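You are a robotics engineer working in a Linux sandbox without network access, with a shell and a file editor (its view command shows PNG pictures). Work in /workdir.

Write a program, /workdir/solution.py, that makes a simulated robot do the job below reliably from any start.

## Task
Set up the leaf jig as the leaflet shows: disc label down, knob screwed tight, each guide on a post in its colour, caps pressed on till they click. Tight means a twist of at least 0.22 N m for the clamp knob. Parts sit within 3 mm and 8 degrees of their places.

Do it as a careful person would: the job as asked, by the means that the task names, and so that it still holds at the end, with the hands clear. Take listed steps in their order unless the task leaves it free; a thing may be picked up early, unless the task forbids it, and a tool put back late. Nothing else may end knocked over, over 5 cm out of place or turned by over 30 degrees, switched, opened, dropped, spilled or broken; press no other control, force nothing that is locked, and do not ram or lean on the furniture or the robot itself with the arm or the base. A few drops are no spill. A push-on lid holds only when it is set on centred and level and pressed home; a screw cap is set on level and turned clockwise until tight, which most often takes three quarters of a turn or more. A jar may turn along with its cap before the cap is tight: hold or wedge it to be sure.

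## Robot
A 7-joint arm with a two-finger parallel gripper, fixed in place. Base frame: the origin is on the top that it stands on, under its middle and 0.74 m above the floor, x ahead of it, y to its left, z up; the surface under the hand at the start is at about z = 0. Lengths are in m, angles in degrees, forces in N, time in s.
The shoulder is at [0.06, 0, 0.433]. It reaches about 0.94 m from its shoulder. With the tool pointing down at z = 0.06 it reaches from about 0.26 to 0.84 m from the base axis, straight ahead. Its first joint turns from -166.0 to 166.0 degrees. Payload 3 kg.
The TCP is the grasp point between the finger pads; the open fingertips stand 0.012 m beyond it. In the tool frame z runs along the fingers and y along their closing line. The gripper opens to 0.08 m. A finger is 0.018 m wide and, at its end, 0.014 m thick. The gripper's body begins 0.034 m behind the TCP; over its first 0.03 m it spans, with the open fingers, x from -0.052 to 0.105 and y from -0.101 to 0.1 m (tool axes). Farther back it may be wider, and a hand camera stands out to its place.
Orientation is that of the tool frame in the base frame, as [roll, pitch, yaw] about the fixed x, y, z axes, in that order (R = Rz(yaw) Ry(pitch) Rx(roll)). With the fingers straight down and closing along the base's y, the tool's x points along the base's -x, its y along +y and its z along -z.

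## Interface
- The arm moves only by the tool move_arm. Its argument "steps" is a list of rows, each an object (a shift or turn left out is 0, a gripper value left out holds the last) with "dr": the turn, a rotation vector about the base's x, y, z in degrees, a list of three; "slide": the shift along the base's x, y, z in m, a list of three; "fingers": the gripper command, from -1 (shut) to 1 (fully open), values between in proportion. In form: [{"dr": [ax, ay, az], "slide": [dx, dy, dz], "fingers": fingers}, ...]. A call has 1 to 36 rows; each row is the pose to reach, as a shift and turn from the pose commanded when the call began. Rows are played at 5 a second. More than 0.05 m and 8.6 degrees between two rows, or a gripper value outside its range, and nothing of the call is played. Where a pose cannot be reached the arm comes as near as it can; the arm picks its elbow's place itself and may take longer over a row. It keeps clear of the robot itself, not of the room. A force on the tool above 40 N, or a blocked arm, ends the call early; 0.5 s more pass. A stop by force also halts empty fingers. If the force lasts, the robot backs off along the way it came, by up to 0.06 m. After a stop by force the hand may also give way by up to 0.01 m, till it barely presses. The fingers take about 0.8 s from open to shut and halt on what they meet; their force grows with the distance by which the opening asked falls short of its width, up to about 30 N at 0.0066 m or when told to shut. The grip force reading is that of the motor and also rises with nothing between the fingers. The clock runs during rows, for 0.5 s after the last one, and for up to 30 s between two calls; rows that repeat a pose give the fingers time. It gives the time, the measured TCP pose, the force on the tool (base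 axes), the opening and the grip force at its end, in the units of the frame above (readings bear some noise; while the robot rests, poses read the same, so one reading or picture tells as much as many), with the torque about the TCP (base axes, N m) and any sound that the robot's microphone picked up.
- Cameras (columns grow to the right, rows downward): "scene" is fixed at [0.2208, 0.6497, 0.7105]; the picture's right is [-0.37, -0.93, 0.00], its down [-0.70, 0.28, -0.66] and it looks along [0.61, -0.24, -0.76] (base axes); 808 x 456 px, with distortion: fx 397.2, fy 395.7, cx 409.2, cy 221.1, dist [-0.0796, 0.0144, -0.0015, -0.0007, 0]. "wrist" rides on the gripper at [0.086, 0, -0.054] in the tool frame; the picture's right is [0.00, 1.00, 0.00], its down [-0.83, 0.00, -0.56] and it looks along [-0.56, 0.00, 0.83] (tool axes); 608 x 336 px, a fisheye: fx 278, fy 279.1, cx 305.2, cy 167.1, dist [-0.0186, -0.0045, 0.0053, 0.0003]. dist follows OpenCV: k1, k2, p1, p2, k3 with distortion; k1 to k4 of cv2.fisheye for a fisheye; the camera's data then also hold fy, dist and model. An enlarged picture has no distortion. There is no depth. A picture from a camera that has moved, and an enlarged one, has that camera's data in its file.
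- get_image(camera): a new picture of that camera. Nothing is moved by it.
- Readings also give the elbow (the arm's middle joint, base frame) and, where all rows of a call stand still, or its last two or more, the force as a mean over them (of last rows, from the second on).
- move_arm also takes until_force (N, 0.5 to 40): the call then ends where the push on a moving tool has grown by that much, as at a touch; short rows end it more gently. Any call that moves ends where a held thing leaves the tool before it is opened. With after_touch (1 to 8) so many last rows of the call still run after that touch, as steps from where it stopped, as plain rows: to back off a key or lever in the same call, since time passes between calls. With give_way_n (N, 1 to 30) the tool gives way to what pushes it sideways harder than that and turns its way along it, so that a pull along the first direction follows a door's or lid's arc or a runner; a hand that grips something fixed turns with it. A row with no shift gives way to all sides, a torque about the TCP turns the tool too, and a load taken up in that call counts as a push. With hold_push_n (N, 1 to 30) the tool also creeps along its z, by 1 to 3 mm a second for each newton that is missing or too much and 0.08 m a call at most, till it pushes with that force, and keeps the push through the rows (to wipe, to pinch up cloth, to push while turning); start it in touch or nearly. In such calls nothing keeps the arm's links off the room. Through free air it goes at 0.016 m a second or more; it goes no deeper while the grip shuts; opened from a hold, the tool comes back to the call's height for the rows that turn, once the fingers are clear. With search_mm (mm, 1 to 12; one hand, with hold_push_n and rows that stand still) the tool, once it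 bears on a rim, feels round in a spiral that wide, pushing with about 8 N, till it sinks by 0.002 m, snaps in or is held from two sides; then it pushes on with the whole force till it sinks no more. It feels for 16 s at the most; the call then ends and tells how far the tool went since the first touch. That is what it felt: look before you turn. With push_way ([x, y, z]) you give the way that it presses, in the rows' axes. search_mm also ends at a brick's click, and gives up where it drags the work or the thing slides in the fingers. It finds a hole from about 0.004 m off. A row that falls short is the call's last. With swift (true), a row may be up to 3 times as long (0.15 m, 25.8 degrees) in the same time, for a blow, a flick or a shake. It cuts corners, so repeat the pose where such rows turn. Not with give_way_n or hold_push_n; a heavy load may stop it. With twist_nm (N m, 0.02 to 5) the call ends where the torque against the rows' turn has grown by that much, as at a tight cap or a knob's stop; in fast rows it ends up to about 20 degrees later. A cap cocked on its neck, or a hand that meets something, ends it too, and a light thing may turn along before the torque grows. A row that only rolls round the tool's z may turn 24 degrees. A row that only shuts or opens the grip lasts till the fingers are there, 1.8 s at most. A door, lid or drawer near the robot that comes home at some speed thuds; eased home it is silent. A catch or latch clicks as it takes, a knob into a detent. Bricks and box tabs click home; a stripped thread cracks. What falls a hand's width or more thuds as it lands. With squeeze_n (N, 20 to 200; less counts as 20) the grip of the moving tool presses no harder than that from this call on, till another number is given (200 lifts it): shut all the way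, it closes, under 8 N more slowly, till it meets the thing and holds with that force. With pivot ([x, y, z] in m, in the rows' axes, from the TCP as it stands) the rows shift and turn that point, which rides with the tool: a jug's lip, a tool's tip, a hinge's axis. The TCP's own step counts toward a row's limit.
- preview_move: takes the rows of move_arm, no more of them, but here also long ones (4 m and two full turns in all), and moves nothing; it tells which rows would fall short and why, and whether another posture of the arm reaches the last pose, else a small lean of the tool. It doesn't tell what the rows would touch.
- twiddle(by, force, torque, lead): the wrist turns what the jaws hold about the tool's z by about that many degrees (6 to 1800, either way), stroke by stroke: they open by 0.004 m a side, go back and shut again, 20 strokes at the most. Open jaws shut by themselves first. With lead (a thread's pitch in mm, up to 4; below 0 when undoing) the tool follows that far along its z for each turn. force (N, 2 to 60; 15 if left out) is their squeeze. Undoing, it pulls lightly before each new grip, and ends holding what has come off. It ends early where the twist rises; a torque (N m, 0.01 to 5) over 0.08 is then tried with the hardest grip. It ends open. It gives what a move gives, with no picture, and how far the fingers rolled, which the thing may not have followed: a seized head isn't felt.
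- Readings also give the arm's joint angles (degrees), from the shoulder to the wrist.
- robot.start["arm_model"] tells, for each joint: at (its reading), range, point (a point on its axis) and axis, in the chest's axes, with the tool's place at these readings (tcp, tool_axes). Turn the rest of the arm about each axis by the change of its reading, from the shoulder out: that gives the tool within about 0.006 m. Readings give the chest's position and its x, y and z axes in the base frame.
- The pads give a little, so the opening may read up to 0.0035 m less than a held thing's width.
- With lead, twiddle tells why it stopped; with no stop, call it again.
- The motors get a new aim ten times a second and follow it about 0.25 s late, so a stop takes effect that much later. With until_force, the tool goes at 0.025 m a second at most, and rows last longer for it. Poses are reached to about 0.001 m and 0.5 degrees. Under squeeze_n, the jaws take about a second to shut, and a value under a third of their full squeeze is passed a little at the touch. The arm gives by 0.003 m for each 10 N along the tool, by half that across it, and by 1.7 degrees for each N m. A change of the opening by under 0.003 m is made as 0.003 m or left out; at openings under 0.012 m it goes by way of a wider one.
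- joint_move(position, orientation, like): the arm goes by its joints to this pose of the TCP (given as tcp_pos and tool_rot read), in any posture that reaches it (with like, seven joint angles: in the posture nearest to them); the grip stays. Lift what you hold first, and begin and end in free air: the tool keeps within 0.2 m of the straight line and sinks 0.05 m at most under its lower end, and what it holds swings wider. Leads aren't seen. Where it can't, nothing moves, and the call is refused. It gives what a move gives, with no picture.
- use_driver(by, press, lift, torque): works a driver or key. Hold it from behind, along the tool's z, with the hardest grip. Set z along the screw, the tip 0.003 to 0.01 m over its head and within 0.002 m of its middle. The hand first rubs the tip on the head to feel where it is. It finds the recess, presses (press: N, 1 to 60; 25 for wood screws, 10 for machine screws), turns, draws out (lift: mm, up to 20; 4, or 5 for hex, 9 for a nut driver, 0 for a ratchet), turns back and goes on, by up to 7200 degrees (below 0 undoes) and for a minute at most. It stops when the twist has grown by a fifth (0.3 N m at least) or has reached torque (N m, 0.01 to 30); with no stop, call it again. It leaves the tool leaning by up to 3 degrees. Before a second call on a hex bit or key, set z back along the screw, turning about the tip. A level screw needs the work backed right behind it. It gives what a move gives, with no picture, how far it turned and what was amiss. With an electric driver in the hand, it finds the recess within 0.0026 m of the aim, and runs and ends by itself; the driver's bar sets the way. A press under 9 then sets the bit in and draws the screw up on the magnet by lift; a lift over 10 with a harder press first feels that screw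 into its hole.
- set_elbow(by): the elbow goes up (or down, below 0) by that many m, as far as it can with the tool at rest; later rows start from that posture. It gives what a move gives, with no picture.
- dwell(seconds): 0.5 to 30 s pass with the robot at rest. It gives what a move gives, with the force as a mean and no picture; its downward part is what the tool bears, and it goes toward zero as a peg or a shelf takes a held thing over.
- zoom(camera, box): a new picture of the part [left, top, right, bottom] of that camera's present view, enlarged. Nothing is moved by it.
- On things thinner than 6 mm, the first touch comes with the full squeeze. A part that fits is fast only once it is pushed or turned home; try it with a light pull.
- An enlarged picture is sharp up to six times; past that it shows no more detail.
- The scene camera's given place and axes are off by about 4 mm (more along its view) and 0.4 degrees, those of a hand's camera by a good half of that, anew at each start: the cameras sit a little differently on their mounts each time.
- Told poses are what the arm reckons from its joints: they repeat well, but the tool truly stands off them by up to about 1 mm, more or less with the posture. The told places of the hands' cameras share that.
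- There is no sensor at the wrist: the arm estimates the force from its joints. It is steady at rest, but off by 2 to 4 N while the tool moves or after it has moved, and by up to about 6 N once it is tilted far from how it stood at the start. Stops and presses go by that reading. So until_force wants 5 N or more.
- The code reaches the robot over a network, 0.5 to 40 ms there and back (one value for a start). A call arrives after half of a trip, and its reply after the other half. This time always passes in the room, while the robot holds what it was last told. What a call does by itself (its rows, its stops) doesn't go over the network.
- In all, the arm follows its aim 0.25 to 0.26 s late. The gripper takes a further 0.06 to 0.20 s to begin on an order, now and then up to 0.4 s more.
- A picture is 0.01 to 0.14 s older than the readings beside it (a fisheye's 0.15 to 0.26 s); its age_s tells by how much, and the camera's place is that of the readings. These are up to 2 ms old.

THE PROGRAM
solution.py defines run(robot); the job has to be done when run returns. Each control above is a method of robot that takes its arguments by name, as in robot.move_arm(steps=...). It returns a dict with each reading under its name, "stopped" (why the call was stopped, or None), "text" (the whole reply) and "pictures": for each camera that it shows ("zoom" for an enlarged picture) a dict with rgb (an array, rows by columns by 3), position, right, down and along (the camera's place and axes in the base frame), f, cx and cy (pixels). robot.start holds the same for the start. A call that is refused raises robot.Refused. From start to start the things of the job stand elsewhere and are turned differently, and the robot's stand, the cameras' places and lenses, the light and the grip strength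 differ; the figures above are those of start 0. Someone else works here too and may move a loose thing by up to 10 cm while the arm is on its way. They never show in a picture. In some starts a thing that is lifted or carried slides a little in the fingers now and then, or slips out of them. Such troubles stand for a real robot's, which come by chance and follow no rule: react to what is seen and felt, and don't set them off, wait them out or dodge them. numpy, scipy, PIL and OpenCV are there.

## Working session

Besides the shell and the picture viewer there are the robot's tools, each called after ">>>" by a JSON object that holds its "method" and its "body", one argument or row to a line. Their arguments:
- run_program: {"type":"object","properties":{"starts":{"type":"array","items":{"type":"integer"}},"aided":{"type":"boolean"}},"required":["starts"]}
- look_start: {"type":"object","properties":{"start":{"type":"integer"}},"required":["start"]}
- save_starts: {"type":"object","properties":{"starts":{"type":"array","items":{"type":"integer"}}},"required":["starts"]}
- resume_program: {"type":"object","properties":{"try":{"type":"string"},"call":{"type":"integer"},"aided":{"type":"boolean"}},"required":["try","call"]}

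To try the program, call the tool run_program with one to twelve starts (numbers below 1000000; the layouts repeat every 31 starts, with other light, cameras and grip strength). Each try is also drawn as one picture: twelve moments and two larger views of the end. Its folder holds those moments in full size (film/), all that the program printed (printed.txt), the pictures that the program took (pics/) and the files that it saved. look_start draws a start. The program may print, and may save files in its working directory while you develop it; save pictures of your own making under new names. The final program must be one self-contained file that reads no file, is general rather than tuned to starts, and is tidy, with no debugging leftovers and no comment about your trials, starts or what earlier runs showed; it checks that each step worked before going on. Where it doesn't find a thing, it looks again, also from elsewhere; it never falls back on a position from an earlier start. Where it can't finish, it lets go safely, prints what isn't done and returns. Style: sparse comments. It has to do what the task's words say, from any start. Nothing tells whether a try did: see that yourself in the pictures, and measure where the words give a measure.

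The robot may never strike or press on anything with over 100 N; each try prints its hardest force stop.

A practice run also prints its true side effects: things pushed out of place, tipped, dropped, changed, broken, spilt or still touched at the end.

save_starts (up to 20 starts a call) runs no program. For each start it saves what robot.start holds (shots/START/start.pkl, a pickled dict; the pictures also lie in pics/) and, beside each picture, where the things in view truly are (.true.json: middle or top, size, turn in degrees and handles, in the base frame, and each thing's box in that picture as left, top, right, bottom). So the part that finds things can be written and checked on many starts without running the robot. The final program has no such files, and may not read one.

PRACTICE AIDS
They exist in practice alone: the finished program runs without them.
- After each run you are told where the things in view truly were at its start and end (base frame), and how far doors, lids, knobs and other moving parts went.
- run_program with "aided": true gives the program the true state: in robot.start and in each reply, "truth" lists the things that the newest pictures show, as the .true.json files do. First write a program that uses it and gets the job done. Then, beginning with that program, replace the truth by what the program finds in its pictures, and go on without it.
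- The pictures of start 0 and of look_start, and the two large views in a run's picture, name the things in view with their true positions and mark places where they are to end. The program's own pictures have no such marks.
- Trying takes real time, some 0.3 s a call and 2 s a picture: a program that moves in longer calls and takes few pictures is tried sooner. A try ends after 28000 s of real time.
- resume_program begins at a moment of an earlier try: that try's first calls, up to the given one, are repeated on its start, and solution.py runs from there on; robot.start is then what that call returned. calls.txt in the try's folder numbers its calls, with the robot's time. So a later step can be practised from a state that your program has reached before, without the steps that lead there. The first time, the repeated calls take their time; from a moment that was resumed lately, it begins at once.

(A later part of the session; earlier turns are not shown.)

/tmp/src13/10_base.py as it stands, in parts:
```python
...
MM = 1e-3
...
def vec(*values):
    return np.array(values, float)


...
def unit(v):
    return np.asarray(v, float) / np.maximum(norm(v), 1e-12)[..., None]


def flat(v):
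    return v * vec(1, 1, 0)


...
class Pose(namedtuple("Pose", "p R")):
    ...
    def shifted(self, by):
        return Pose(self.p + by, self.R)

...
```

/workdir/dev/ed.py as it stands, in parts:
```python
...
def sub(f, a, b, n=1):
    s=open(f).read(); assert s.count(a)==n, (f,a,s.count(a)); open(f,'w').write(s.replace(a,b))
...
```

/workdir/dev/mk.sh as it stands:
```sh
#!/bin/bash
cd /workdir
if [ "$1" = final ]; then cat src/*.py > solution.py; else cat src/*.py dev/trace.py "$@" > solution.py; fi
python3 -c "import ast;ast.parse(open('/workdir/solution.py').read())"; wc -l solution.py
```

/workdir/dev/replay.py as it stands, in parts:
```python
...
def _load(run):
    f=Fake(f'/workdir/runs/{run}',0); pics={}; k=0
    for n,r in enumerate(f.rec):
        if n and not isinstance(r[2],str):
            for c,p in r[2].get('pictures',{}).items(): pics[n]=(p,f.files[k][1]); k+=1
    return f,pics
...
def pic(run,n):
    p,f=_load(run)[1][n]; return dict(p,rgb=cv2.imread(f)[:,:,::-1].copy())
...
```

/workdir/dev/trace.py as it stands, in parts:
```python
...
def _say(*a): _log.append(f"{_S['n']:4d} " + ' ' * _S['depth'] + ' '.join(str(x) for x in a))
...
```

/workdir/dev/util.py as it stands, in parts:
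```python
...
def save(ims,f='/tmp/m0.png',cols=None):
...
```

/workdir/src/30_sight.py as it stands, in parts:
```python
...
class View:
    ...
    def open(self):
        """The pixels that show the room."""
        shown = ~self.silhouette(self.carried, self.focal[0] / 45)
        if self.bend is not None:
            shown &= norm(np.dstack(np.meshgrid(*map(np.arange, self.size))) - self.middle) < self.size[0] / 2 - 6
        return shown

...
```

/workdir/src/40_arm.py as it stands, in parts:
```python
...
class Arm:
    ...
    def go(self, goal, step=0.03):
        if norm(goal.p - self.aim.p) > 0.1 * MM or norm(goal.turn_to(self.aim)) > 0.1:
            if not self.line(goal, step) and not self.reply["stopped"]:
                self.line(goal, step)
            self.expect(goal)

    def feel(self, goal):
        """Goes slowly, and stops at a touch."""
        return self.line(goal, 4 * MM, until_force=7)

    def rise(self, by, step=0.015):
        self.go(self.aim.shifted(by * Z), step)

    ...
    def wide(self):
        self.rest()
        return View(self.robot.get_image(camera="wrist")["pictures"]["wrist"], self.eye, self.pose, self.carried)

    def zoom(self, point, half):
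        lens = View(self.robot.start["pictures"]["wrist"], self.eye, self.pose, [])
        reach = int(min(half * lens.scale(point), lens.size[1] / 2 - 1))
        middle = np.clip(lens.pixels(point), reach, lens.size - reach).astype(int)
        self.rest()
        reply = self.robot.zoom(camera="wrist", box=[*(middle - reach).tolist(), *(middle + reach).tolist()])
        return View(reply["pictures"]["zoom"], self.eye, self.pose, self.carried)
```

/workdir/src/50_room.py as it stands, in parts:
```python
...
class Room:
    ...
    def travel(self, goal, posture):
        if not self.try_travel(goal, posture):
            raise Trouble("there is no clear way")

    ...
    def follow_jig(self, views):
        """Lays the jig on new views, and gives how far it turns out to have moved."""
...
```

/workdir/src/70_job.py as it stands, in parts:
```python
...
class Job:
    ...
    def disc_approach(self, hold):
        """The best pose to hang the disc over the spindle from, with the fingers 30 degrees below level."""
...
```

```bash
cd /workdir && cat src/70_job.py dev/trace.py dev/ed.py dev/tr.sh
```

```text
# ---------------------------------------------------------------- the job

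class Job:
    def __init__(self, robot):
        self.robot, self.arm, self.chain = robot, Arm(robot), Chain(robot.start)
        self.room = Room(self.arm, self.chain)
        self.attempts, self.failed_fits = [], 0
        self.pending, self.secured = None, False

    def open_seats(self, seats):
        return [seat for seat in seats if seat not in self.room.seated]

    def persist(self, step, done, tries):
        """Repeats a step until it has done its part."""
        for _ in range(tries):
            if done():
                return
            try:
                step()
            except (Trouble, self.robot.Refused) as trouble:
                print(f"Trying again: {trouble}")
                self.back_off()
        if not done():
            raise Trouble("too many tries failed")

    def back_off(self):
        arm = self.arm
        arm.rest()
        if arm.lost_hold:
            if arm.held.kind is not DISC:
                self.room.suspect(arm.held.kind, arm.pose.p)
            arm.held = None
        if arm.pose.p[2] < 0.11:
            arm.line(arm.aim.shifted((0.12 - arm.pose.p[2]) * Z), 0.01)

    def get_bearings(self):
        room = self.room
        views = room.survey()
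        room.find_leaflet(views)
        if room.jig is None:
            room.find_jig(views)
        for view in views:
            room.gather_leads(view)
        return views

    # ------------------------------------------------------------ taking parts

    def examine(self, kind, lead):
        """Close views of what lies at a lead or next to it, none if all is bare there; and that place."""
        room, views = self.room, []
        for _ in room.visit(lead, [OVERHEAD, ASLANT, ASLANT]):
            if not views:
                room.forget(lead, 0.1)
                room.drop_leads(lead)
            wide = room.glance()
            if not views:
                lead = room.lead_near(kind, lead)
                if wide.shows_bare(lead, 16):
                    break
            views.append(self.arm.zoom(lead, 0.06))
        return views, lead

    def find(self, kind):
        """A loose part of this kind, with the close views that show it."""
        room = self.room
        taken = [room.jig @ seat.pose.p for seat in room.seated if seat.kind is kind]
        while (lead := room.best_lead(kind)) is not None:
            room.doubts.append((kind.name, lead))
            views, lead = self.examine(kind, lead)
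            found = recognise(kind, views, lead, room.fixed)
            if found.score > 0.62 and all(norm(flat(found.pose.p - place)) > 5 * MM for place in taken):
                room.doubts.pop()
                return found.pose, views
        self.get_bearings()
        raise Trouble(f"no {kind.name} was found")

    def plan(self, kind, pose, views):
        """A grasp on the part, or a drag if there is none or grasps keep failing there; and the posture for it."""
        room, local = self.room, surroundings(kind, pose, views, self.room)
        attempts = [old for old in self.attempts if norm(old.p - pose.p) < 0.05]
        for planner in (plan_drags, plan_grasps) if len(attempts) % 3 == 2 else (plan_grasps, plan_drags):
            plan, posture = room.easiest(
                plan._replace(cost=plan.cost + 2 * sum(norm(plan.pose.turn_to(old)) < 25 for old in attempts))
                for plan in planner(kind, pose, local, room))
            if plan:
                return plan, posture
        room.doubts.append((kind.name, pose.p))
        raise Trouble(f"there is no clear way to the {kind.name}")

    def drag(self, drag):
        arm = self.arm
        arm.go(drag.pose.shifted(0.012 * Z))
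        if arm.feel(drag.pose.shifted(-5 * MM * Z)) or arm.pose.p[2] > drag.pose.p[2] + 5 * MM:
            raise Trouble("the fingers didn't come down on the part")
        arm.line(arm.aim.shifted(-1.2 * MM * Z))
        arm.line(arm.aim.shifted(drag.shift), 4 * MM, until_force=12)
        arm.rise(HOVER)

    def close_on(self, kind, grasp):
        """Goes in by touch from the hover, and shuts the fingers if nothing was in the way."""
        arm = self.arm
        if not arm.reaches(grasp.pose):
            raise Trouble(f"the {kind.name} is out of reach that way")
        arm.go(hover(grasp))
        if not arm.feel(grasp.pose) and (norm(arm.pose.p - grasp.pose.p) > 2 * MM or arm.load > 12):
            raise Trouble(f"the fingers met something on the way to the {kind.name}")
        arm.fingers(0, 0)
        if abs(arm.width - grasp.width + MM) > 3 * MM or arm.load > 25:
            arm.fingers(grasp.opening)
            raise Trouble(f"the fingers didn't close on the {kind.name}")
        arm.held, self.failed_fits = Held(kind, grasp.in_hand, arm.width), 0

    def pick(self, kind):
        """Takes a loose part of this kind, or drags it to where it can be taken."""
        arm, room = self.arm, self.room
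        pose, views = self.find(kind)
        plan, posture = self.plan(kind, pose, views)
        self.attempts.append(plan.pose)
        arm.fingers(plan.opening if isinstance(plan, Grasp) else 0)
        room.travel(hover(plan), posture)
        view = arm.zoom(pose @ corners(kind.shape).mean(0), 0.05)
        now = fit(kind.shape, pose, [view], [2, 2, 0.2, 0.5, 0.5, 2], (3, 2, 1, 0.7), room.fixed)
        room.drop_leads(pose.p)
        room.suspect(kind, pose.p)
        if now.score < 0.5 or norm(now.pose.p - pose.p) > 3 * MM:
            raise Trouble(f"the {kind.name} is no longer where it was")
        plan = plan._replace(pose=plan.pose.shifted(now.pose.p - pose.p))
        if isinstance(plan, Drag):
            self.drag(plan)
            room.drop_leads(pose.p)
            return room.suspect(kind, pose.p + 0.8 * plan.shift)
        self.close_on(kind, plan)
        self.attempts.pop()
        room.drop_leads(pose.p)
        arm.go(arm.aim.shifted(-HOVER * plan.way), 0.01)
        self.check_hold(arm.zoom(arm.pose.p, 0.05))

    def check_hold(self, view):
        """Measures how the part lies in the fingers, and gives how far it has slid."""
        arm = self.arm
        kind, before, _ = arm.held
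        if arm.lost_hold:
            raise Trouble(f"the {kind.name} slipped out")
        view.carried = view.carried[:1]
        found = fit(kind.shape, arm.pose @ before, [view], [2, 0.4, 2, 1, 3, 1 + 9 * kind.is_round],
                    (5, 3, 2, 1, 0.7), axes=arm.pose.R)
        if found.score > 0.5:
            arm.held = arm.held._replace(pose=arm.pose.inverse @ found.pose)
        view.carried = arm.carried
        return norm(arm.held.pose.p - before.p)

    def let_go(self):
        arm = self.arm
        arm.fingers(*(arm.width + vec(4, 8, 14) * MM))
        arm.held = None

    def set_down(self):
        """Puts the held part on a free patch of the table, as near upright as the hand can lean."""
        arm, room = self.arm, self.room
        kind = arm.held.kind
        for spot in room.free_spots((arm.pose.p + room.jig.p) / 2):
            order = np.argsort(landing_tilts(arm.held.pose) + np.abs(LEANS) / 8)
            R = np.array([tool_down(yaw, lean) for lean in LEANS[order] for yaw in range(0, 360, 30)])
            solid = np.vstack([arm.held.pose @ corners(kind.shape), finger_points(arm.width)])
            p = spot - (solid @ R[:, 2].T).min(0)[:, None] * Z
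            clear = np.flatnonzero(room.headroom(HAND_POINTS, p, R, 0.02) > 4 * MM)[:24]
            if len(clear) == 0:
                continue
            poses = [Pose(p[k], R[k]) for k in clear]
            postures, cost = room.postures(poses)
            best = (cost + clear // 12).argmin()
            if np.isinf(cost[best]):
                continue
            room.travel(poses[best].shifted(0.07 * Z), postures[best])
            view = room.glance()
            patch = spot + grid(range(-30, 31, 3), range(-30, 31, 3), [0])
            shown = view.sample(view.open, patch) > 0
            if (view.sample(view.masks["green"], patch[shown]) == 0).sum() > 20:
                room.forget(spot, 0.04)
                room.redraw()
                continue
            arm.go(poses[best].shifted(0.02 * Z))
            arm.feel(poses[best].shifted(-0.5 * MM * Z))
            self.let_go()
            arm.rise(0.07)
            room.forget(spot, 0.04)
            room.redraw()
            room.suspect(kind, spot)
            return
        raise Trouble(f"there is no room to set the {kind.name} down")

    # ------------------------------------------------------------ seating parts

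    def hover_over(self, seats):
        """Brings the held part just above the best of these seats; gives the seat and the tool's pose at it."""
        arm, room = self.arm, self.room
        kind = arm.held.kind
        options = [(seat, seat.pose @ standing(0 * Z, yaw)) for seat in seats
                   for yaw in (range(0, 360, 20) if kind.is_round else [0])]
        poses = [room.jig @ place @ arm.held.pose.inverse for _, place in options]
        postures, cost = room.postures(poses)
        p, R = poses_of(poses)
        cost += sum(room.headroom(HAND_POINTS, p, R, margin) < 5 * MM for margin in (0.005, 0.01, 0.02, 0.03))
        cost += 0.5 * angle(R[:, :, 0], p - room.jig.p) / 180 * (kind is not KNOB)
        if np.isinf(cost.min()):
            raise Trouble(f"the {kind.name}'s seat is out of reach")
        (seat, place), posture = options[cost.argmin()], postures[cost.argmin()]
        above = place.shifted((kind.entry + 0.025) * Z)
        room.travel(room.jig @ above @ arm.held.pose.inverse, posture)
        for _ in range(3):
            view = arm.zoom(arm.pose @ (0.04 * Z), 0.1)
            moved = self.check_hold(view) + room.follow_jig([view])
            if not fits_seat(arm.held.pose):
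                raise Trouble(f"the {kind.name} has turned in the fingers")
            if moved < 4 * MM:
                return seat, room.jig @ place @ arm.held.pose.inverse
            arm.go(room.jig @ above @ arm.held.pose.inverse)
        raise Trouble("the jig or the part keeps moving")

    def lower(self, seats):
        """Lowers the held part on to a seat by touch, pushes a cap till it clicks, and lets go."""
        arm, kind = self.arm, self.arm.held.kind
        self.failed_fits += 1
        seat, home = self.hover_over(seats)
        arm.go(home.shifted((kind.entry + 4 * MM) * Z), 0.01)
        arm.feel(home.shifted(-1.5 * MM * Z))
        slack, clicked = (8 if kind is KNOB else 5.5 if kind is CAP else 1.5) * MM, arm.clicked
        if kind is CAP:
            clicked = clicked or arm.press(25, search_mm=3) or arm.press(30)
        elif arm.pose.p[2] > home.p[2] + slack:
            arm.press(8, search_mm=3)
        if not clicked and arm.pose.p[2] > home.p[2] + slack:
            raise Trouble(f"the {kind.name} didn't go on")
        self.pending, self.secured = seat, clicked or kind in GUIDES.values()
        self.let_go()
        if kind is KNOB:
            self.tighten()
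        arm.rise(0.05)

    def tighten(self):
        """From round the knob's head, screws it down until the twist rises."""
        arm = self.arm
        for _ in range(6):
            arm.fingers(0.046)
            arm.go(Pose(vec(*self.room.jig.p[:2], arm.aim.p[2]), tool_down(heading(arm.pose.R[:, 0]))), 0.005)
            arm.note(self.robot.twiddle(by=720, lead=1, torque=0.3))
            self.secured = "torque asked for" in arm.reply["text"]
            if self.secured:
                break
        arm.fingers(0.05)

    def reach_down_to(self, point):
        """Brings the upright tool to the hover over a point of the jig, and gives its pose at that point."""
        poses = [Pose(point, tool_down(yaw)) for yaw in range(0, 360, 20)]
        postures, cost = self.room.postures(poses)
        cost += sum(self.room.headroom(HAND_POINTS, *poses_of(poses), margin) < 5 * MM for margin in (0.01, 0.03))
        self.room.travel(poses[cost.argmin()].shifted(HOVER * Z), postures[cost.argmin()])
        return poses[cost.argmin()]

    def screw_again(self, foot):
        self.arm.fingers(0.05)
        if not self.arm.feel(self.reach_down_to(foot + 29 * MM * Z)):
            raise Trouble("the fingers met something on the way to the knob")
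        if self.secured:
            self.arm.note(self.robot.twiddle(by=-360, lead=-1))
        self.tighten()
        self.arm.rise(0.05)

    def press_again(self, foot, height):
        """Presses on the cap's top with the fingers shut."""
        arm = self.arm
        arm.fingers(0)
        touch = self.reach_down_to(foot + 26.5 * MM * Z)
        arm.feel(touch.shifted(2 * MM * Z))
        arm.line(touch.shifted(-(height + 0.012) * Z), MM, until_force=33)
        self.secured = True
        arm.rise(0.05)

    def height_over(self, seat):
        """How far above its seat the pictures show the part, or None if they don't show it square on its axis."""
        arm, room, kind = self.arm, self.room, seat.kind
        middle = room.jig @ (0.04 * Z)
        views = [arm.zoom(middle, 0.115) for _ in room.visit(room.jig @ seat.pose.p, [ASLANT, ASLANT])]
        room.follow_jig(views)
        place, slack = room.jig @ seat.pose, [2, 2, 3, 2, 2, 25 if kind.is_round else 4]
        found = max((fit(kind.shape, place.shifted(lift * Z), views, slack, (4, 2.5, 1.5, 1), room.fixed)
                     for lift in np.arange(0, kind.entry, 5 * MM)), key=lambda f: f.score)
        off = found.pose.p - place.p
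        label_up = kind is DISC and any(view.sample(view.masks["bluish"], place @ ring(56.4, 0.6)).mean() > 0.3
                                        for view in views)
        square_on = norm(flat(off)) < 2.5 * MM and alike(kind, found.pose.R, place.R, 7)
        return off[2] if found.score > 0.45 and square_on and not label_up else None

    def finish(self):
        """Looks at the part that was last let go on the jig, and books it or works on it again."""
        room, seat = self.room, self.pending
        height = self.height_over(seat)
        place = room.jig @ seat.pose.p
        if height is not None and height < 2 * MM and self.secured:
            self.pending = None
            room.seated.append(seat)
            room.drop_leads(place)
            room.redraw()
        elif height is not None and seat.kind is KNOB:
            self.screw_again(place + height * Z)
        elif height is not None and seat.kind is CAP:
            self.press_again(place + height * Z, height)
        else:
            self.pending = None
            if seat.kind is not DISC:
                room.suspect(seat.kind, place)
            raise Trouble(f"not seen in place: {seat.name}")

    def mount_part(self, seats):
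        held, seats = self.arm.held, self.open_seats(seats)
        if held and fits_seat(held.pose) and self.failed_fits < 2:
            self.lower([seat for seat in seats if seat.kind is held.kind])
        elif held:
            self.set_down()
        elif self.pending:
            self.finish()
        else:
            self.pick(seats[0].kind)

    # ------------------------------------------------------------ the disc

    def pick_disc(self):
        arm, room = self.arm, self.room
        holds = [Pose(IN_RACK.p + 57 * MM * Z, tool_down(yaw)).inverse @ IN_RACK for yaw in (90, -90)]
        poses = [room.rack @ IN_RACK @ hold.inverse for hold in holds]
        postures, cost = room.postures(poses)
        cost += [self.disc_approach(hold)[0] for hold in holds]
        if np.isinf(cost.min()):
            raise Trouble("the disc is out of reach")
        hold, front = holds[cost.argmin()], room.rack.R[:, 0]
        arm.fingers(0.03)
        room.travel(poses[cost.argmin()].shifted(HOVER * Z + 0.07 * front), postures[cost.argmin()])
        found = room.fit_rack(room.rack, [arm.zoom(room.rack @ IN_RACK.p, 0.09)])
        if found.score < 0.4 or norm(found.pose.p - room.rack.p) > 5 * MM:
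            room.rack, room.disc_in_rack = None, False
            raise Trouble("the disc is no longer where it was")
        self.close_on(DISC, Grasp(room.rack @ IN_RACK @ hold.inverse, -Z, 1.2 * MM, 0.03, hold, 0))
        arm.rise(0.04, 0.008)
        near = room.carved.distance(room.rack.p) < 0.07
        room.carved.set(np.where(near, np.minimum(room.carved.height, 0.046), room.carved.height))
        room.disc_in_rack = False
        room.redraw()

    def disc_approach(self, hold):
        """The best pose to hang the disc over the spindle from, with the fingers 30 degrees below level."""
        room, poses = self.room, []
        up = np.sign(hold.R[1, 2])
        for yaw in heading(room.jig.R[:, 0]) + np.add.outer(np.arange(45, 360, 90), np.arange(-20, 21, 10)).ravel():
            R = turn(Z, yaw) @ turn(Y, 120) @ turn(Z, 90 * -up)
            poses.append(Pose(room.jig.p + 1.5 * MM * towards(yaw) + 47 * MM * Z - R @ hold.p, R))
        postures, cost = room.postures(poses)
        p, R = poses_of(poses)
        for margin, price in ((0.005, 20), (0.015, 2), (0.03, 1)):
            cost += price * (room.headroom(HAND_POINTS, p, R, margin) < 3 * MM)
        cost += np.tile([0.6, 0.2, 0, 0.2, 0.6], 4)
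        return cost.min(), poses[cost.argmin()], postures[cost.argmin()]

    def place_disc(self):
        arm, room = self.arm, self.room
        cost, home, posture = self.disc_approach(arm.held.pose)
        if cost > 20:
            raise Trouble("there is no room to bring the disc to the jig")
        room.travel(home.shifted(0.06 * Z), posture)
        before = room.jig
        room.follow_jig([arm.wide()])
        home = home.shifted(room.jig.p - before.p)
        arm.go(home.shifted(0.025 * Z))
        arm.feel(home)
        for width in (0.03, 0.055, 0.08):
            arm.fingers(*np.linspace(arm.width + 4 * MM, width, 5))
        arm.held, self.pending, self.secured = None, DISC_SEAT, True
        arm.go(arm.aim.shifted(-0.03 * unit(flat(home.R[:, 2]))), 0.005)
        arm.rise(0.08)

    def mount_disc(self):
        if self.arm.held:
            return self.place_disc()
        if self.pending:
            return self.finish()
        if not self.room.disc_in_rack:
            self.room.find_disc(self.get_bearings())
        self.pick_disc()

    def work(self):
        self.persist(self.mount_disc, lambda: not self.open_seats([DISC_SEAT]), 14)
        for seats in ([KNOB_SEAT], GUIDE_SEATS, CAP_SEATS):
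            self.persist(lambda: self.mount_part(seats), lambda: not self.open_seats(seats), 16 + 14 * len(seats))


def run(robot):
    job = Job(robot)
    try:
        job.work()
    except Trouble as trouble:
        print(f"Stopped: {trouble}")
    left = job.open_seats([DISC_SEAT, KNOB_SEAT, *GUIDE_SEATS, *CAP_SEATS])
    print("Not done: " + "; ".join(seat.name for seat in left) if left else "The leaf jig is set up.")


# ======== DEV TRACE
import time as _time, pickle as _pickle, traceback as _tb, functools as _ft
np.set_printoptions(suppress=True, precision=1, linewidth=200)
_log = []; _rec = []; _S = dict(n=0, truth=None, depth=0, fits=[])
def _say(*a): _log.append(f"{_S['n']:4d} " + ' ' * _S['depth'] + ' '.join(str(x) for x in a))
def _f(x):
    if isinstance(x, Fit): return f"Fit({_f(x.pose)} s={x.score:.2f} sup={x.support:.0f})"
    if isinstance(x, Pose): return f'<{x.p / MM} tilt {angle(x.R[:, 2], Z):.1f}@{heading(x.R[:, 2]):.0f} x@{heading(x.R[:, 0]):.1f}>'
    if isinstance(x, (Kind, Seat)): return x.name
    if isinstance(x, Grasp): return f'Grasp({_f(x.pose)} open {x.opening / MM:.0f} inhand {_f(x.in_hand)} cost {x.cost:.2f})'
    if isinstance(x, Drag): return f'Drag({_f(x.pose)} by {x.shift / MM} cost {x.cost:.2f})'
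    if isinstance(x, View): return 'V'
    if isinstance(x, np.ndarray): return str(x / MM) if x.shape == (3,) else str(x.round()) if x.size < 9 else 'arr'
    if isinstance(x, (list, tuple)): return '[' + ','.join(_f(y) for y in x) + ']' if len(x) < 5 and not (x and isinstance(x[0], Solid)) else f'[{len(x)}]'
    if isinstance(x, float): return f'{x:.4f}'
    return str(x) if isinstance(x, (int, str, bool, type(None))) else type(x).__name__
def _wrap(owner, name, quiet=False):
    fn = owner[name] if isinstance(owner, dict) else getattr(owner, name)
    @_ft.wraps(fn)
    def w(*a, **k):
        if not quiet: _say('>', name, *[_f(x) for x in a[1:]])
        _S['depth'] += 1; t = _time.process_time()
        try: r = fn(*a, **k)
        except Exception as e:
            _S['depth'] -= 1; _say('!', name, repr(e)[:300]); raise
        _S['depth'] -= 1
        if r is not None: _say('=', name, _f(r), f'{_time.process_time() - t:.1f}s')
        if name == 'recognise' and r.pose is not None and _S['truth']:
            c = r.pose @ ((corners(a[0].shape).max(0) + corners(a[0].shape).min(0)) / 2)
            t = min(_S['truth'], key=lambda t: norm(vec(*t['centre']) - c)); _say('  truth', t['name'], (c - t['centre']) / MM, t.get('tilt'))
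        if name == 'find_jig': _say('  jig', _f(a[0].jig), 'mount', a[0].arm.eye.mount.p / MM)
        if name == 'find_leaflet': _say('  leaflet', _f(a[0].leaflet))
        if name == 'check_hold': _say('  held', _f(a[0].arm.held.pose))
        return r
    if isinstance(owner, dict): owner[name] = w
    else: setattr(owner, name, w)
for _n, _v in list(vars(Job).items()):
    if callable(_v) and not _n.startswith('_') and _n not in ('open_seats', 'persist', 'work', 'mount_part', 'mount_disc'): _wrap(Job, _n)
for _n in ('find_jig', 'find_leaflet', 'find_disc', 'survey'): _wrap(Room, _n)
for _n in ('follow_jig', 'best_lead', 'hunches', 'fit_rack'): _wrap(Room, _n, True)
for _n in ('recognise', 'plan_grasps', 'plan_drags'): _wrap(globals(), _n, True)
_fit0 = fit
def fit(shape, pose, views, *a, **k):
    r = _fit0(shape, pose, views, *a, **k)
    if _tb.extract_stack(limit=2)[0].name not in ('recognise', '<listcomp>'):
        _say('  fit', _f(r), 'moved', (r.pose.p - pose.p) / MM, pose.turn_to(r.pose)); _S['fits'].append((_S['n'], shape, r.pose, views)) if 'REPLAY' in globals() else 0
    return r
_cases = []
_vi = View.__init__
def _vinit(self, *a):
    _vi(self, *a); self._n = _S['n']; arm = _S.get('job') and _S['job'].arm
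    self._w = arm.width if arm else 0.08; self._held = (arm.held.kind.name, tuple(arm.held.pose)) if arm and arm.held else None
View.__init__ = _vinit
_ji = Job.__init__
def _jinit(self, robot): _ji(self, robot); _S['job'] = self
Job.__init__ = _jinit
def _case(what, kind, views, where):
    job = _S['job']; r = job.room; T = lambda p: p and tuple(p)
    _cases.append(dict(what=what, n=_S['n'], kind=kind.name, where=tuple(where) if isinstance(where, Pose) else where, truth=_S['truth'],
        views=[(v._n, tuple(v.hand), v._w, v._held) for v in views], mount=tuple(job.arm.eye.mount), cast=job.arm.eye.cast, joints=job.arm.joints,
        jig=T(r.jig), rack=T(r.rack), leaflet=T(r.leaflet), seated=[x.name for x in r.seated], table=np.packbits(r.table), aim=tuple(job.arm.aim),
        carved=(r.carved.height * 500).round().astype(np.uint8)))
_rec0, _sur0 = recognise, surroundings
def recognise(kind, views, near, *a): _case('recognise', kind, views, near); return _rec0(kind, views, near, *a)
def surroundings(kind, pose, views, *a): _case('plan', kind, views, pose); return _sur0(kind, pose, views, *a)
class _Robot:
    def __init__(s, robot): s.r = robot; s.start = robot.start; s.Refused = robot.Refused
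    def __getattr__(s, name):
        def call(**k):
            _S['n'] += 1
            try: r = getattr(s.r, name)(**k)
            except s.r.Refused as e:
                _rec.append((name, k, str(e))); _say('REFUSED', name, e); raise
            _rec.append((name, k, {a: ({c: {x: y for x, y in p.items() if x != 'rgb'} for c, p in b.items()} if a == 'pictures' else b) for a, b in r.items()}))
            if r.get('truth'): _S['truth'] = r['truth']
            if name in ('move_arm', 'joint_move', 'twiddle'):
                ex = {a: b for a, b in r.items() if a in ('heard', 'fingers rolled', 'the tool went since the first touch') or 'reach' in a}
                o = {a: b for a, b in k.items() if a not in ('steps', 'position', 'orientation', 'like', 'push_way')}
                _say('.', name, o or '', vec(*r['tcp_pos']) / MM, 'F', vec(*r['ft_force']), 'w', r['width'], r['gripper_force'], 'q', np.round(r['joint angles']).astype(int) if name == 'joint_move' else '', (r['stopped'] or '')[:110], ex or '')
            if name == 'preview_move' and r.get('would fall short'): _say('preview', r['text'])
            return r
        return call
_back0 = Job.back_off
def _back(self):
    _S['troubles'] = _S.get('troubles', 0) + 1
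    if _S['troubles'] > _MAXT: raise SystemError('dev abort')
    return _back0(self)
Job.back_off = _back
_MAXT = 8
_run0 = run
def run(robot):
    t = _time.time(); c = _time.process_time()
    _rec.append({a: ({c: {x: y for x, y in p.items() if x != 'rgb'} for c, p in b.items()} if a == 'pictures' else b) for a, b in robot.start.items()})
    try: _run0(_Robot(robot))
    except Exception:
        _say(_tb.format_exc()); print(_tb.format_exc()[-(30 if _S.get('troubles', 0) > _MAXT else 700):])
        if 'REPLAY' in globals(): raise
    finally:
        print(f"calls {_S['n']} wall {_time.time() - t:.0f} cpu {_time.process_time() - c:.0f}")
        if 'REPLAY' not in globals():
            open('trace.txt', 'w').write('\n'.join(_log) + '\n'); _pickle.dump(_rec, open('replies.pkl', 'wb'))
            import gzip; _pickle.dump(_cases, gzip.open('cases.pkl', 'wb'))
S='/workdir/src/15_shapes.py'; V='/workdir/src/30_sight.py'; R='/workdir/src/50_room.py'; G='/workdir/src/60_grasp.py'; J='/workdir/src/70_job.py'; A='/workdir/src/40_arm.py'; C='/workdir/src/20_chain.py'; B='/workdir/src/10_base.py'
def sub(f, a, b, n=1):
    s=open(f).read(); assert s.count(a)==n, (f,a,s.count(a)); open(f,'w').write(s.replace(a,b))
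def between(f, a, b, new):
    s=open(f).read(); i=s.index(a); j=s.index(b,i+1) if b else len(s); open(f,'w').write(s[:i]+new+s[j:])
#!/bin/bash
# tr.sh RUN from to [all]
f=$(ls -d /workdir/runs/$1*)/trace.txt
if [ -z "$4" ]; then awk -v a=$2 -v b=$3 '$1>=a && $1<=b' $f | grep -v "joint_move\|\. move_arm  \[.*q   $\|> find \|= find \|follow_jig\|check_hold\|> let_go\|> hover_over\|> choose_grasp\|> back_off\|! pick\|> close_on" | cut -c1-215
else awk -v a=$2 -v b=$3 '$1>=a && $1<=b' $f | cut -c1-215; fi
```

```bash
cd /workdir && cat dev/replay.py dev/t6.py dev/t4.py; ls; ls -d */ ; ls runs 2>/dev/null | head -50
```

```text
"""replay.py RUN [stop_call] : feeds recorded replies to the current sources; use from other scripts via play()"""
import pickle,glob,sys,os
REPLAY=True
_own=globals().get('OWN')
_src=open(glob.glob(f'/workdir/runs/{_own}')[0]+'/solution.py').read().split('# ======== DEV TRACE')[0] if _own else ''.join(open(f).read() for f in sorted(glob.glob('/workdir/src/*.py')))
exec(_src+open('/workdir/dev/trace.py').read())
from util import save
class Stop(BaseException): pass
class Fake:
    class Refused(Exception): pass
    def __init__(s,run,stop):
        s.run=run; s.rec=pickle.load(open(run+'/replies.pkl','rb')); s.n=0; s.stop=stop; s.start=s.fill(s.rec[0],0)
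        s.files=sorted((int(os.path.basename(f).split('_')[0]),f) for f in glob.glob(run+'/pics/*.png') if not os.path.basename(f).startswith('000'))
    def fill(s,r,n):
        for c,p in r.get('pictures',{}).items():
            f=f'{s.run}/pics/000_{c}.png' if n==0 else s.files.pop(0)[1]
            p['rgb']=cv2.imread(f)[:,:,::-1].copy()
        return r
    def __getattr__(s,name):
        def call(**k):
            s.n+=1
            if s.n>s.stop or s.n>=len(s.rec): raise Stop('end')
            nm,kk,r=s.rec[s.n]
            if nm!=name: raise Stop(f'diverged at {s.n}: {name} vs {nm}')
            if isinstance(r,str): raise s.Refused(r)
            return s.fill(r,s.n)
        return call
JOBS=[]
_init=Job.__init__
def _i(self,robot): _init(self,robot); JOBS.append(self)
Job.__init__=_i
def play(run,stop=10**9):
    run=f'/workdir/runs/{run}'
    try: globals()['run'](Fake(run,stop))
    except Stop as e:
        import sys; print(e); tb=sys.exc_info()[2]; fr={}
        while tb: fr[tb.tb_frame.f_code.co_name]=tb.tb_frame.f_locals; tb=tb.tb_next
        return JOBS[-1],fr
    return JOBS[-1],{}
def heights(r,k=2,top=TALL):
    im=cv2.applyColorMap((np.sqrt(np.minimum(1,r.height/top))*255).astype(np.uint8),cv2.COLORMAP_JET)[::-1,::-1,::-1]
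    return cv2.resize(im,None,fx=k,fy=k,interpolation=cv2.INTER_NEAREST)
COL=dict(green=(0,160,0),wood=(200,160,90),white=(255,255,255),red=(255,0,0),bluish=(0,200,255),blue=(0,0,255),brass=(255,255,0),black=(255,0,255))
def lab(v):
    im=np.full(v.rgb.shape,70,np.uint8)
    for k,c in COL.items(): im[v.masks[k]]=c
    im[~v.open]=v.rgb[~v.open]
    return im
def draw(v,scene,k=1):
    im=cv2.resize(np.clip(v.rgb*1.3,0,255).astype(np.uint8),None,fx=k,fy=k,interpolation=cv2.INTER_CUBIC)
    for shape,pose in scene:
        if pose is None: continue
        pts=visible_outline(shape,pose,[s for s in v.carried if s[0] is not shape],v.camera.p)[0]
        for u in ((v.pixels(pose@pts)+.5)*k-.5).round().astype(int): cv2.circle(im,tuple(int(a) for a in u),1,(255,255,0),-1)
    return im
def show_fits(a,b,cols=4,w=400):
    ims=[]
    for n,shape,pose,views in _S['fits']:
        if a<=n<=b:
            for v in views:
                im=draw(v,[(shape,pose)]); im=cv2.resize(im,(w,w*im.shape[0]//im.shape[1]),interpolation=cv2.INTER_AREA); cv2.putText(im,str(n),(3,14),0,.5,(255,255,0)); ims.append(im)
    save(ims[:cols*3],cols=min(cols,len(ims)))
def tail(n=20,pat=''): print('\n'.join(l[:230] for l in [l for l in _log if pat in l][-n:]))

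import gzip
KINDS={k.name:k for k in [*LOOSE_KINDS,DISC]}; SEATS={x.name:x for x in [DISC_SEAT,KNOB_SEAT,*GUIDE_SEATS,*CAP_SEATS]}
@lru_cache(2)
def _load(run):
    f=Fake(f'/workdir/runs/{run}',0); pics={}; k=0
    for n,r in enumerate(f.rec):
        if n and not isinstance(r[2],str):
            for c,p in r[2].get('pictures',{}).items(): pics[n]=(p,f.files[k][1]); k+=1
    return f,pics
def cases(run,what=None): return [c for c in pickle.load(gzip.open(f'/workdir/runs/{run}/cases.pkl')) if what in (None,c['what'])]
def pic(run,n):
    p,f=_load(run)[1][n]; return dict(p,rgb=cv2.imread(f)[:,:,::-1].copy())
def thaw(run,c):
    """-> job, kind, views, where"""
    if isinstance(c,int): c=[x for x in cases(run) if x['n']>=c][0]
    job=Job(_load(run)[0]); r=job.room; P=lambda p: p and Pose(*p); eye=job.arm.eye
    eye.mount,eye.cast=P(c['mount']),c['cast']; job.arm.joints=c['joints']; job.arm.aim=job.arm.pose=P(c['aim'])
    r.jig,r.rack,r.leaflet=P(c['jig']),P(c['rack']),P(c['leaflet']); r.seated=[SEATS[x] for x in c['seated']]
    r.carved.set(c['carved']/500); r.table=np.unpackbits(c['table'])[:r.carved.height.size].reshape(r.carved.height.shape)>0; r.redraw()
    views=[]
    for n,hand,w,held in c['views']:
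        hand=P(hand); views.append(View(pic(run,n),eye,hand,[(hand_shape(round(w/MM)),hand)]+([(KINDS[held[0]].shape,hand@P(held[1]))] if held else [])))
    _S['truth']=c['truth']
    return job,KINDS[c['kind']],views,(P(c['where']) if isinstance(c['where'],tuple) else c['where'])
import sys,time
exec(open('replay.py').read())
for a in sys.argv[1:]:
    run,n=a.split(':')
    c=[c for c in cases(run,'plan') if c['n']>=int(n)][0]
    job,kind,views,pose=thaw(run,c); _S['job']=job; t=time.time()
    print(run,c['n'],kind.name,_f(pose))
    local=surroundings(kind,pose,views,job.room)
    for f in (plan_grasps,plan_drags):
        gs=f(kind,pose,local,job.room); print('    ',len(gs),_f(job.room.easiest(gs)[0]),round(time.time()-t,1))
import sys
exec(open('replay.py').read())
for run in sys.argv[1:]:
    print(run)
    for c in cases(run,'recognise'):
        job,kind,views,lead=thaw(run,c)
        _S['job']=job
        fits=[_fit0(kind.shape, pose, views, [10] * 3 + [25] * 3, (6, 4, 2.5, 1.5, 1, 0.7), job.room.fixed) for pose in guesses(kind, views, lead)]
        fits.sort(key=lambda f:-f.support)
        print(c['n'],kind.name,' | '.join(f'z{f.pose.p[2]/MM:.1f} t{angle(f.pose.R[:,2],Z):.0f} {f.score:.2f} {f.support:.0f}' for f in fits))
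dev
pics
runs
shots
solution.py
src
start0
dev/
pics/
runs/
shots/
src/
start0/
003_start1
004_start1
005_start14
006_start7
007_start18
008_start18
009_start18
010_start0
010_start1
011_start18
012_start18
013_start0
013_start18
013_start7
014_start0
014_start1
014_start10
014_start12
014_start15
014_start18
014_start2
014_start3
014_start4
014_start5
014_start6
014_start7
015_start1
015_start12
015_start2
```

View /workdir/start0/pics/000_scene.png

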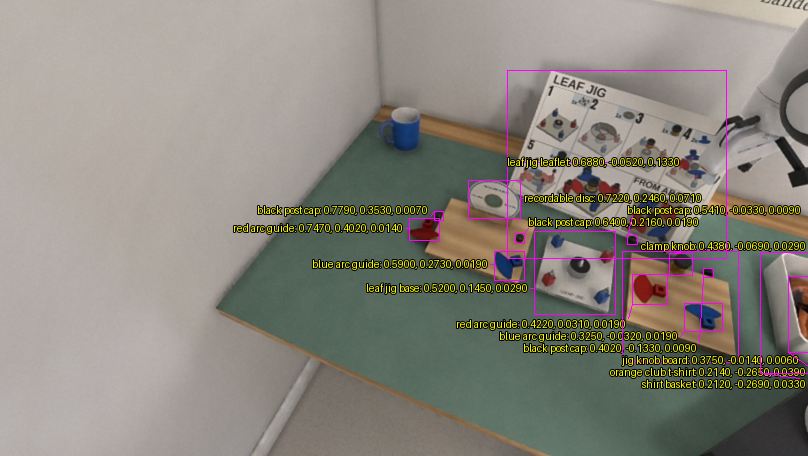

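```bash
cd /workdir && ls runs/014_start10 runs/014_start10/film && dev/tr.sh 014_start10 60 130 | head -70
```

```text
runs/014_start10:
calls.txt
cases.pkl
film
film.png
pics
printed.txt
replies.pkl
solution.py
trace.txt

runs/014_start10/film:
00_0s.png
01_34s.png
02_69s.png
03_107s.png
04_154s.png
05_223s.png
06_276s.png
07_397s.png
08_552s.png
09_684s.png
10_815s.png
11_944s.png
  65     fit Fit(<[264.5 468.2  -0. ] tilt 0.0@-2 x@135.2> s=0.73 sup=346) moved [-7.7  2.7 -0. ] [ 0.   0.  -2.8]
  65    jig <[265.1 469.1   0.4] tilt 0.0@94 x@135.4> mount [ 86.2   0.7 -57.5]
  65 = get_bearings [12] 7.4s
  65 > find_disc [12]
  65  = hunches [[<[339.6 668.8   0. ] tilt 0.0@0 x@176.0>,V],[<[309.8 595.8   0. ] tilt 0.0@0 x@152.0>,V]] 2.7s
  82     fit Fit(<[341.2 670.2  72. ] tilt 90.0@179 x@177.6> s=0.83 sup=614) moved [1.5 1.3 1. ] [0.  0.  3.3]
  82  = fit_rack Fit(<[341.1 670.2   1. ] tilt 0.0@-2 x@179.3> s=0.83 sup=0) 0.1s
  82 > pick_disc
  82  > disc_approach <[ 0. -0. 57.] tilt 90.0@90 x@90.0>
  82  = disc_approach [0.7591,<[217.2 468.8  75.9] tilt 120.0@0 x@-89.6>,[ 96.  44.  -9. 124. -81.  55.  74.]] 0.0s
  82  > disc_approach <[ 0. -0. 57.] tilt 90.0@-90 x@-90.0>
  82  = disc_approach [0.9305,<[217.2 468.8  75.9] tilt 120.0@0 x@90.4>,[  96.   44.   -9.  124.  -81.   55. -106.]] 0.0s
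  87     fit Fit(<[342.2 669.7  72. ] tilt 90.2@179 x@-0.4> s=0.76 sup=152) moved [ 1.1 -0.4 -0. ] [-0.  -0.2 -0.1]
  87  = fit_rack Fit(<[342.4 669.7   1. ] tilt 0.2@180 x@179.1> s=0.76 sup=0) 0.0s
  90   . move_arm {'until_force': 7} [341.7 670.3 129. ] F [ 0.   0.8 -0.8] w 0.0304 0.0 q   
  92 > place_disc
  92  > disc_approach <[ 0. -0. 57.] tilt 90.0@90 x@90.0>
  92  = disc_approach [0.7838,<[217.2 468.8  75.9] tilt 120.0@0 x@-89.6>,[ 96.  44.  -9. 124. -81.  55.  74.]] 0.0s
  97     fit Fit(<[265.6 468.5   0.4] tilt 0.0@106 x@135.1> s=0.98 sup=209) moved [ 0.5 -0.6  0. ] [-0.  -0.  -0.3]
  99  . move_arm {'until_force': 7} [218.  468.4  77. ] F [1.4 0.6 3.7] w 0.0002 36.6 q   
 104 > finish
 104  > height_over disc label down on the hub
 111      fit Fit(<[265.4 469.1   0.4] tilt 0.0@103 x@135.4> s=0.74 sup=200) moved [-0.2  0.6 -0. ] [-0.   0.   0.3]
 111     fit Fit(<[264.3 473.7  39.4] tilt 5.4@-27 x@144.6> s=0.15 sup=-242) moved [-1.1  4.5  2.3] [2.8 4.6 9.2]
 111     fit Fit(<[265.1 472.3  42.9] tilt 3.3@-21 x@142.9> s=0.12 sup=-251) moved [-0.3  3.2  0.8] [1.4 3.  7.5]
 111     fit Fit(<[266.4 469.8  47.6] tilt 2.1@3 x@139.3> s=0.12 sup=-244) moved [1.1 0.7 0.6] [-0.   2.1  3.9]
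 111 ! finish Trouble('not seen in place: disc label down on the hub')
 112 > get_bearings
 112  > survey
```

```bash
cd /workdir/dev && cat > t10.py <<'E'
exec(open('replay.py').read())
ims=[]
for run in ['014_start10','014_start3','014_start5','014_start7']:
    f,pics=_load(run)
    n=[n for n in sorted(pics) if f.rec[n][0]=='get_image' and f.rec[n-1][2].get('width',1)<0.002][0]
    print(run,n)
    ims.append(pic(run,n)['rgb'])
save(ims,cols=2)
E
python3 t10.py; cat util.py
```

```text
014_start10 97
014_start3 96
014_start5 93
014_start7 97
import json, numpy as np, cv2
from lib0 import *
def load(f):
    f=f.replace('.png','')
    c=json.load(open(f+'.json'))
    for k in ('position','right','down','along'): c[k]=np.array(c[k])
    c['rgb']=cv2.imread(f+'.png')[:,:,::-1].copy()
    return c
def rectify(c,O,ex,ey,xr,yr,res,grid=.01,gain=1.):
    xs=np.arange(xr[0],xr[1],res); ys=np.arange(yr[0],yr[1],res)
    X,Y=np.meshgrid(xs,ys)
    P=O+X.reshape(-1,1)*ex+Y.reshape(-1,1)*ey
    uv=project(c,P).astype(np.float32).reshape(*X.shape,2)
    im=cv2.remap(c['rgb'],uv[...,0],uv[...,1],cv2.INTER_CUBIC)
    im=np.clip(im*float(gain),0,255).astype(np.uint8)
    if grid:
        o=im.copy()
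        for g in np.arange(np.ceil(xr[0]/grid),xr[1]/grid):
            u=int(round((g*grid-xr[0])/res)); cv2.line(o,(u,0),(u,im.shape[0]),(0,255,0) if g else (255,0,0),1)
        for g in np.arange(np.ceil(yr[0]/grid),yr[1]/grid):
            u=int(round((g*grid-yr[0])/res)); cv2.line(o,(0,u),(im.shape[1],u),(0,255,0) if g else (255,0,0),1)
        im=cv2.addWeighted(im,.75,o,.25,0)
        for g in np.arange(np.ceil(xr[0]/grid),xr[1]/grid):
            u=int(round((g*grid-xr[0])/res))
            if grid/res>30 or g%2==0: cv2.putText(im,f'{g*grid*1000:.0f}',(u+1,10),0,.35,(255,255,0))
        for g in np.arange(np.ceil(yr[0]/grid),yr[1]/grid):
            u=int(round((g*grid-yr[0])/res)); cv2.putText(im,f'{g*grid*1000:.0f}',(0,u-1),0,.35,(255,255,0))
    return im
def save(ims,f='/tmp/m0.png',cols=None):
    cols=cols or len(ims)
    h=max(i.shape[0] for i in ims); w=max(i.shape[1] for i in ims)
    m=np.zeros((h*((len(ims)+cols-1)//cols),w*cols,3),np.uint8)
    for j,i in enumerate(ims):
        if i.ndim==2: i=np.dstack([i]*3)
        m[(j//cols)*h:(j//cols)*h+i.shape[0],(j%cols)*w:(j%cols)*w+i.shape[1]]=i
    cv2.imwrite(f,m[:,:,::-1])
```

View /tmp/m0.png

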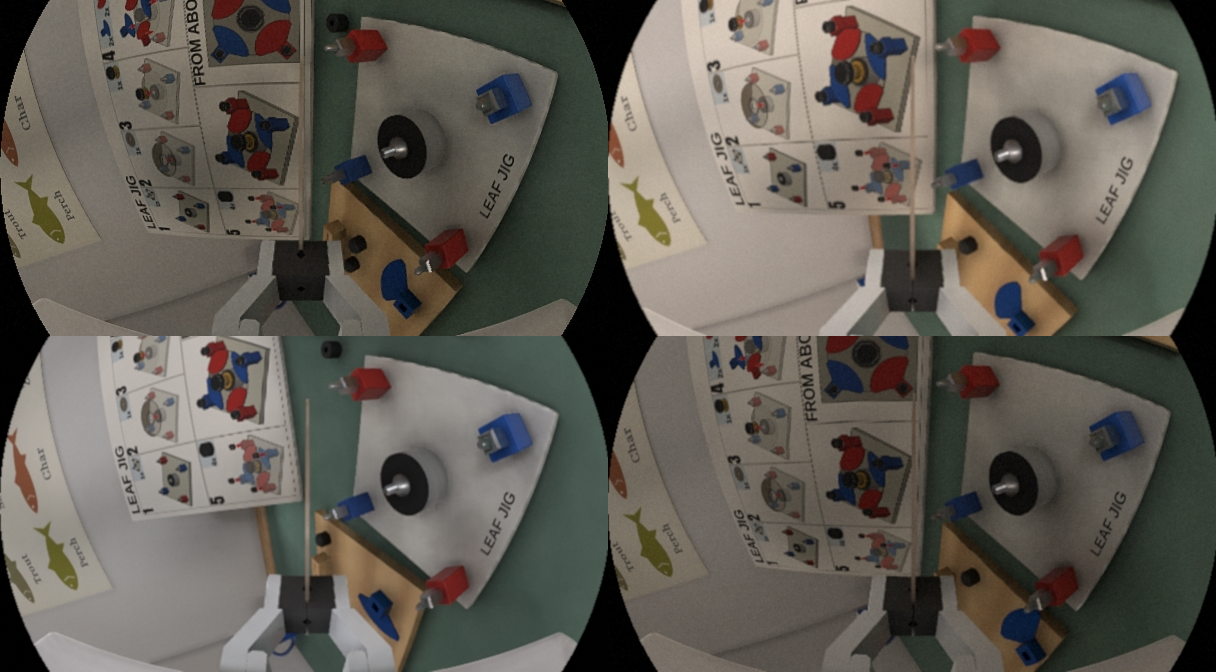

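```bash
cd /workdir && cat > dev/x2.py <<'E'

def _place(self):
    arm, room = self.arm, self.room
    cost, home, posture = self.disc_approach(arm.held.pose)
    room.travel(home.shifted(0.06 * Z), posture)
    before = room.jig
    room.follow_jig([arm.wide()])
    home = home.shifted(room.jig.p - before.p)
    def shots():
        arm.zoom(arm.pose @ vec(0.009, 0, 0.003), 0.018); _say('near')
        arm.zoom(arm.pose @ vec(0.0586, 0, 0.068), 0.024); _say('far')
        arm.zoom(arm.pose @ vec(0.02, 0, 0.055), 0.07); _say('all')
    shots()
    for off in (0 * X, 0.007 * home.R[:, 0], 0.007 * unit(flat(home.R[:, 2])), -0.007 * unit(flat(home.R[:, 2]))):
        arm.go(home.shifted(0.025 * Z + off))
        arm.feel(home.shifted(off))
        shots()
        arm.rise(0.025)
    shots()
    raise SystemError('done')
Job.place_disc = _place
E
python3 - <<'E'
exec(open('/workdir/dev/ed.py').read())
sub(J,'IN_RACK.p + 57 * MM * Z','IN_RACK.p + 54.5 * MM * Z')
E
dev/mk.sh dev/x2.py
```

```text
1847 solution.py
```

>>> {"method": "run_program", "body": {
  "starts": [10,3],
  "aided": true
}}

```text
start 10: the program ran to its end; ended at 161 s after 144 calls; force stops 0; side effects: jig disc is still touched; picture: runs/016_start10/film.png
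truly, at the start (base frame, m): leaf jig base middle [0.265, 0.47, 0.029], turned -90.0 degrees; recordable disc middle [0.341, 0.671, 0.071], turned 89.0 degrees; red arc guide middle [0.198, 0.749, 0.019], turned 124.0 degrees; blue arc guide middle [0.236, 0.625, 0.019], turned 179.0 degrees; red arc guide middle [0.235, 0.303, 0.019], turned -180.0 degrees; blue arc guide middle [0.232, 0.207, 0.019], turned -180.0 degrees; black post cap middle [0.306, 0.657, 0.019], turned 19.0 degrees; black post cap middle [0.304, 0.616, 0.019], turned 175.0 degrees; black post cap middle [0.375, 0.404, 0.007], turned -137.0 degrees; black post cap middle [0.376, 0.209, 0.007], turned -77.0 degrees; clamp knob middle [0.399, 0.266, 0.017], turned -92.0 degrees; jig knob board middle [0.275, 0.255, 0.006], turned -90.0 degrees
truly, at the end (base frame, m): leaf jig base middle [0.265, 0.47, 0.029], turned -90.0 degrees; recordable disc middle [0.266, 0.469, 0.068], turned 90.0 degrees; red arc guide middle [0.198, 0.749, 0.019], turned 124.0 degrees; blue arc guide middle [0.236, 0.625, 0.019], turned 179.0 degrees; red arc guide middle [0.235, 0.303, 0.019], turned -180.0 degrees; blue arc guide middle [0.232, 0.207, 0.019], turned -180.0 degrees; black post cap middle [0.375, 0.404, 0.007], turned -137.0 degrees; clamp knob middle [0.399, 0.266, 0.017], turned -92.0 degrees; jig disc board middle [0.28, 0.672, 0.016], turned -91.0 degrees; jig knob board middle [0.275, 0.255, 0.006], turned -90.0 degrees; leaf jig leaflet middle [0.521, 0.527, 0.133], turned -90.0 degrees
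Traceback (most recent call last):
  File "solution.py", line 1818, in run
    try: _run0(_Robot(robot))
         ~~~~~^^^^^^^^^^^^^^^
  File "solution.py", line 1718, in run
    job.work()
    ~~~~~~~~^^
  File "solution.py", line 1710, in work
    self.persist(self.mount_disc, lambda: not self.open_seats([DISC_SEAT]), 14)
    ~~~~~~~~~~~~^^^^^^^^^^^^^^^^^^^^^^^^^^^^^^^^^^^^^^^^^^^^^^^^^^^^^^^^^^^^^^^
  File "solution.py", line 1339, in persist
    step()
    ~~~~^^
  File "solution.py", line 1702, in mount_disc
    return self.place_disc()
           ~~~~~~~~~~~~~~~^^
  File "solution.py", line 1846, in _place
    raise SystemError('done')
SystemError: done

calls 144 wall 170 cpu 13

start 3: the program ran to its end; ended at 159 s after 144 calls; force stops 0; side effects: jig disc is still touched; picture: runs/016_start3/film.png
truly, at the start (base frame, m): leaf jig base middle [0.52, 0.145, 0.029], turned -135.0 degrees; recordable disc middle [0.718, 0.247, 0.071], turned 43.0 degrees; red arc guide middle [0.684, 0.354, 0.019], turned -121.0 degrees; blue arc guide middle [0.612, 0.291, 0.019], turned 133.0 degrees; red arc guide middle [0.391, 0.047, 0.019], turned 37.0 degrees; blue arc guide middle [0.31, -0.018, 0.019], turned 135.0 degrees; black post cap middle [0.646, 0.214, 0.019], turned 42.0 degrees; black post cap middle [0.796, 0.313, 0.019], turned -173.0 degrees; black post cap middle [0.488, -0.013, 0.019], turned -16.0 degrees; black post cap middle [0.272, -0.116, 0.007], turned -117.0 degrees; clamp knob middle [0.433, -0.051, 0.029], turned -13.0 degrees; leaf jig leaflet middle [0.658, -0.046, 0.133], turned -132.0 degrees; jig knob board middle [0.375, -0.014, 0.006], turned -135.0 degrees; jig disc board middle [0.676, 0.292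, 0.016], turned -137.0 degrees
truly, at the end (base frame, m): leaf jig base middle [0.52, 0.145, 0.029], turned -135.0 degrees; recordable disc middle [0.516, 0.148, 0.071], turned 45.0 degrees; red arc guide middle [0.684, 0.354, 0.019], turned -121.0 degrees; blue arc guide middle [0.612, 0.291, 0.019], turned 133.0 degrees; red arc guide middle [0.391, 0.047, 0.019], turned 37.0 degrees; blue arc guide middle [0.31, -0.018, 0.019], turned 135.0 degrees; black post cap middle [0.646, 0.214, 0.019], turned 42.0 degrees; black post cap middle [0.488, -0.013, 0.019], turned -16.0 degrees; clamp knob middle [0.433, -0.051, 0.029], turned -13.0 degrees; jig knob board middle [0.375, -0.014, 0.006], turned -135.0 degrees; jig disc board middle [0.676, 0.292, 0.016], turned -137.0 degrees; leaf jig leaflet middle [0.658, -0.046, 0.133], turned -132.0 degrees; rigging stand middle [0.502, 0.163, -0.253], turned -135.0 degrees
Traceback (most recent call last):
  File "solution.py", line 1818, in run
    try: _run0(_Robot(robot))
         ~~~~~^^^^^^^^^^^^^^^
  File "solution.py", line 1718, in run
    job.work()
    ~~~~~~~~^^
  File "solution.py", line 1710, in work
    self.persist(self.mount_disc, lambda: not self.open_seats([DISC_SEAT]), 14)
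    ~~~~~~~~~~~~^^^^^^^^^^^^^^^^^^^^^^^^^^^^^^^^^^^^^^^^^^^^^^^^^^^^^^^^^^^^^^^
  File "solution.py", line 1339, in persist
    step()
    ~~~~^^
  File "solution.py", line 1702, in mount_disc
    return self.place_disc()
           ~~~~~~~~~~~~~~~^^
  File "solution.py", line 1846, in _place
    raise SystemError('done')
SystemError: done

calls 144 wall 172 cpu 13
```

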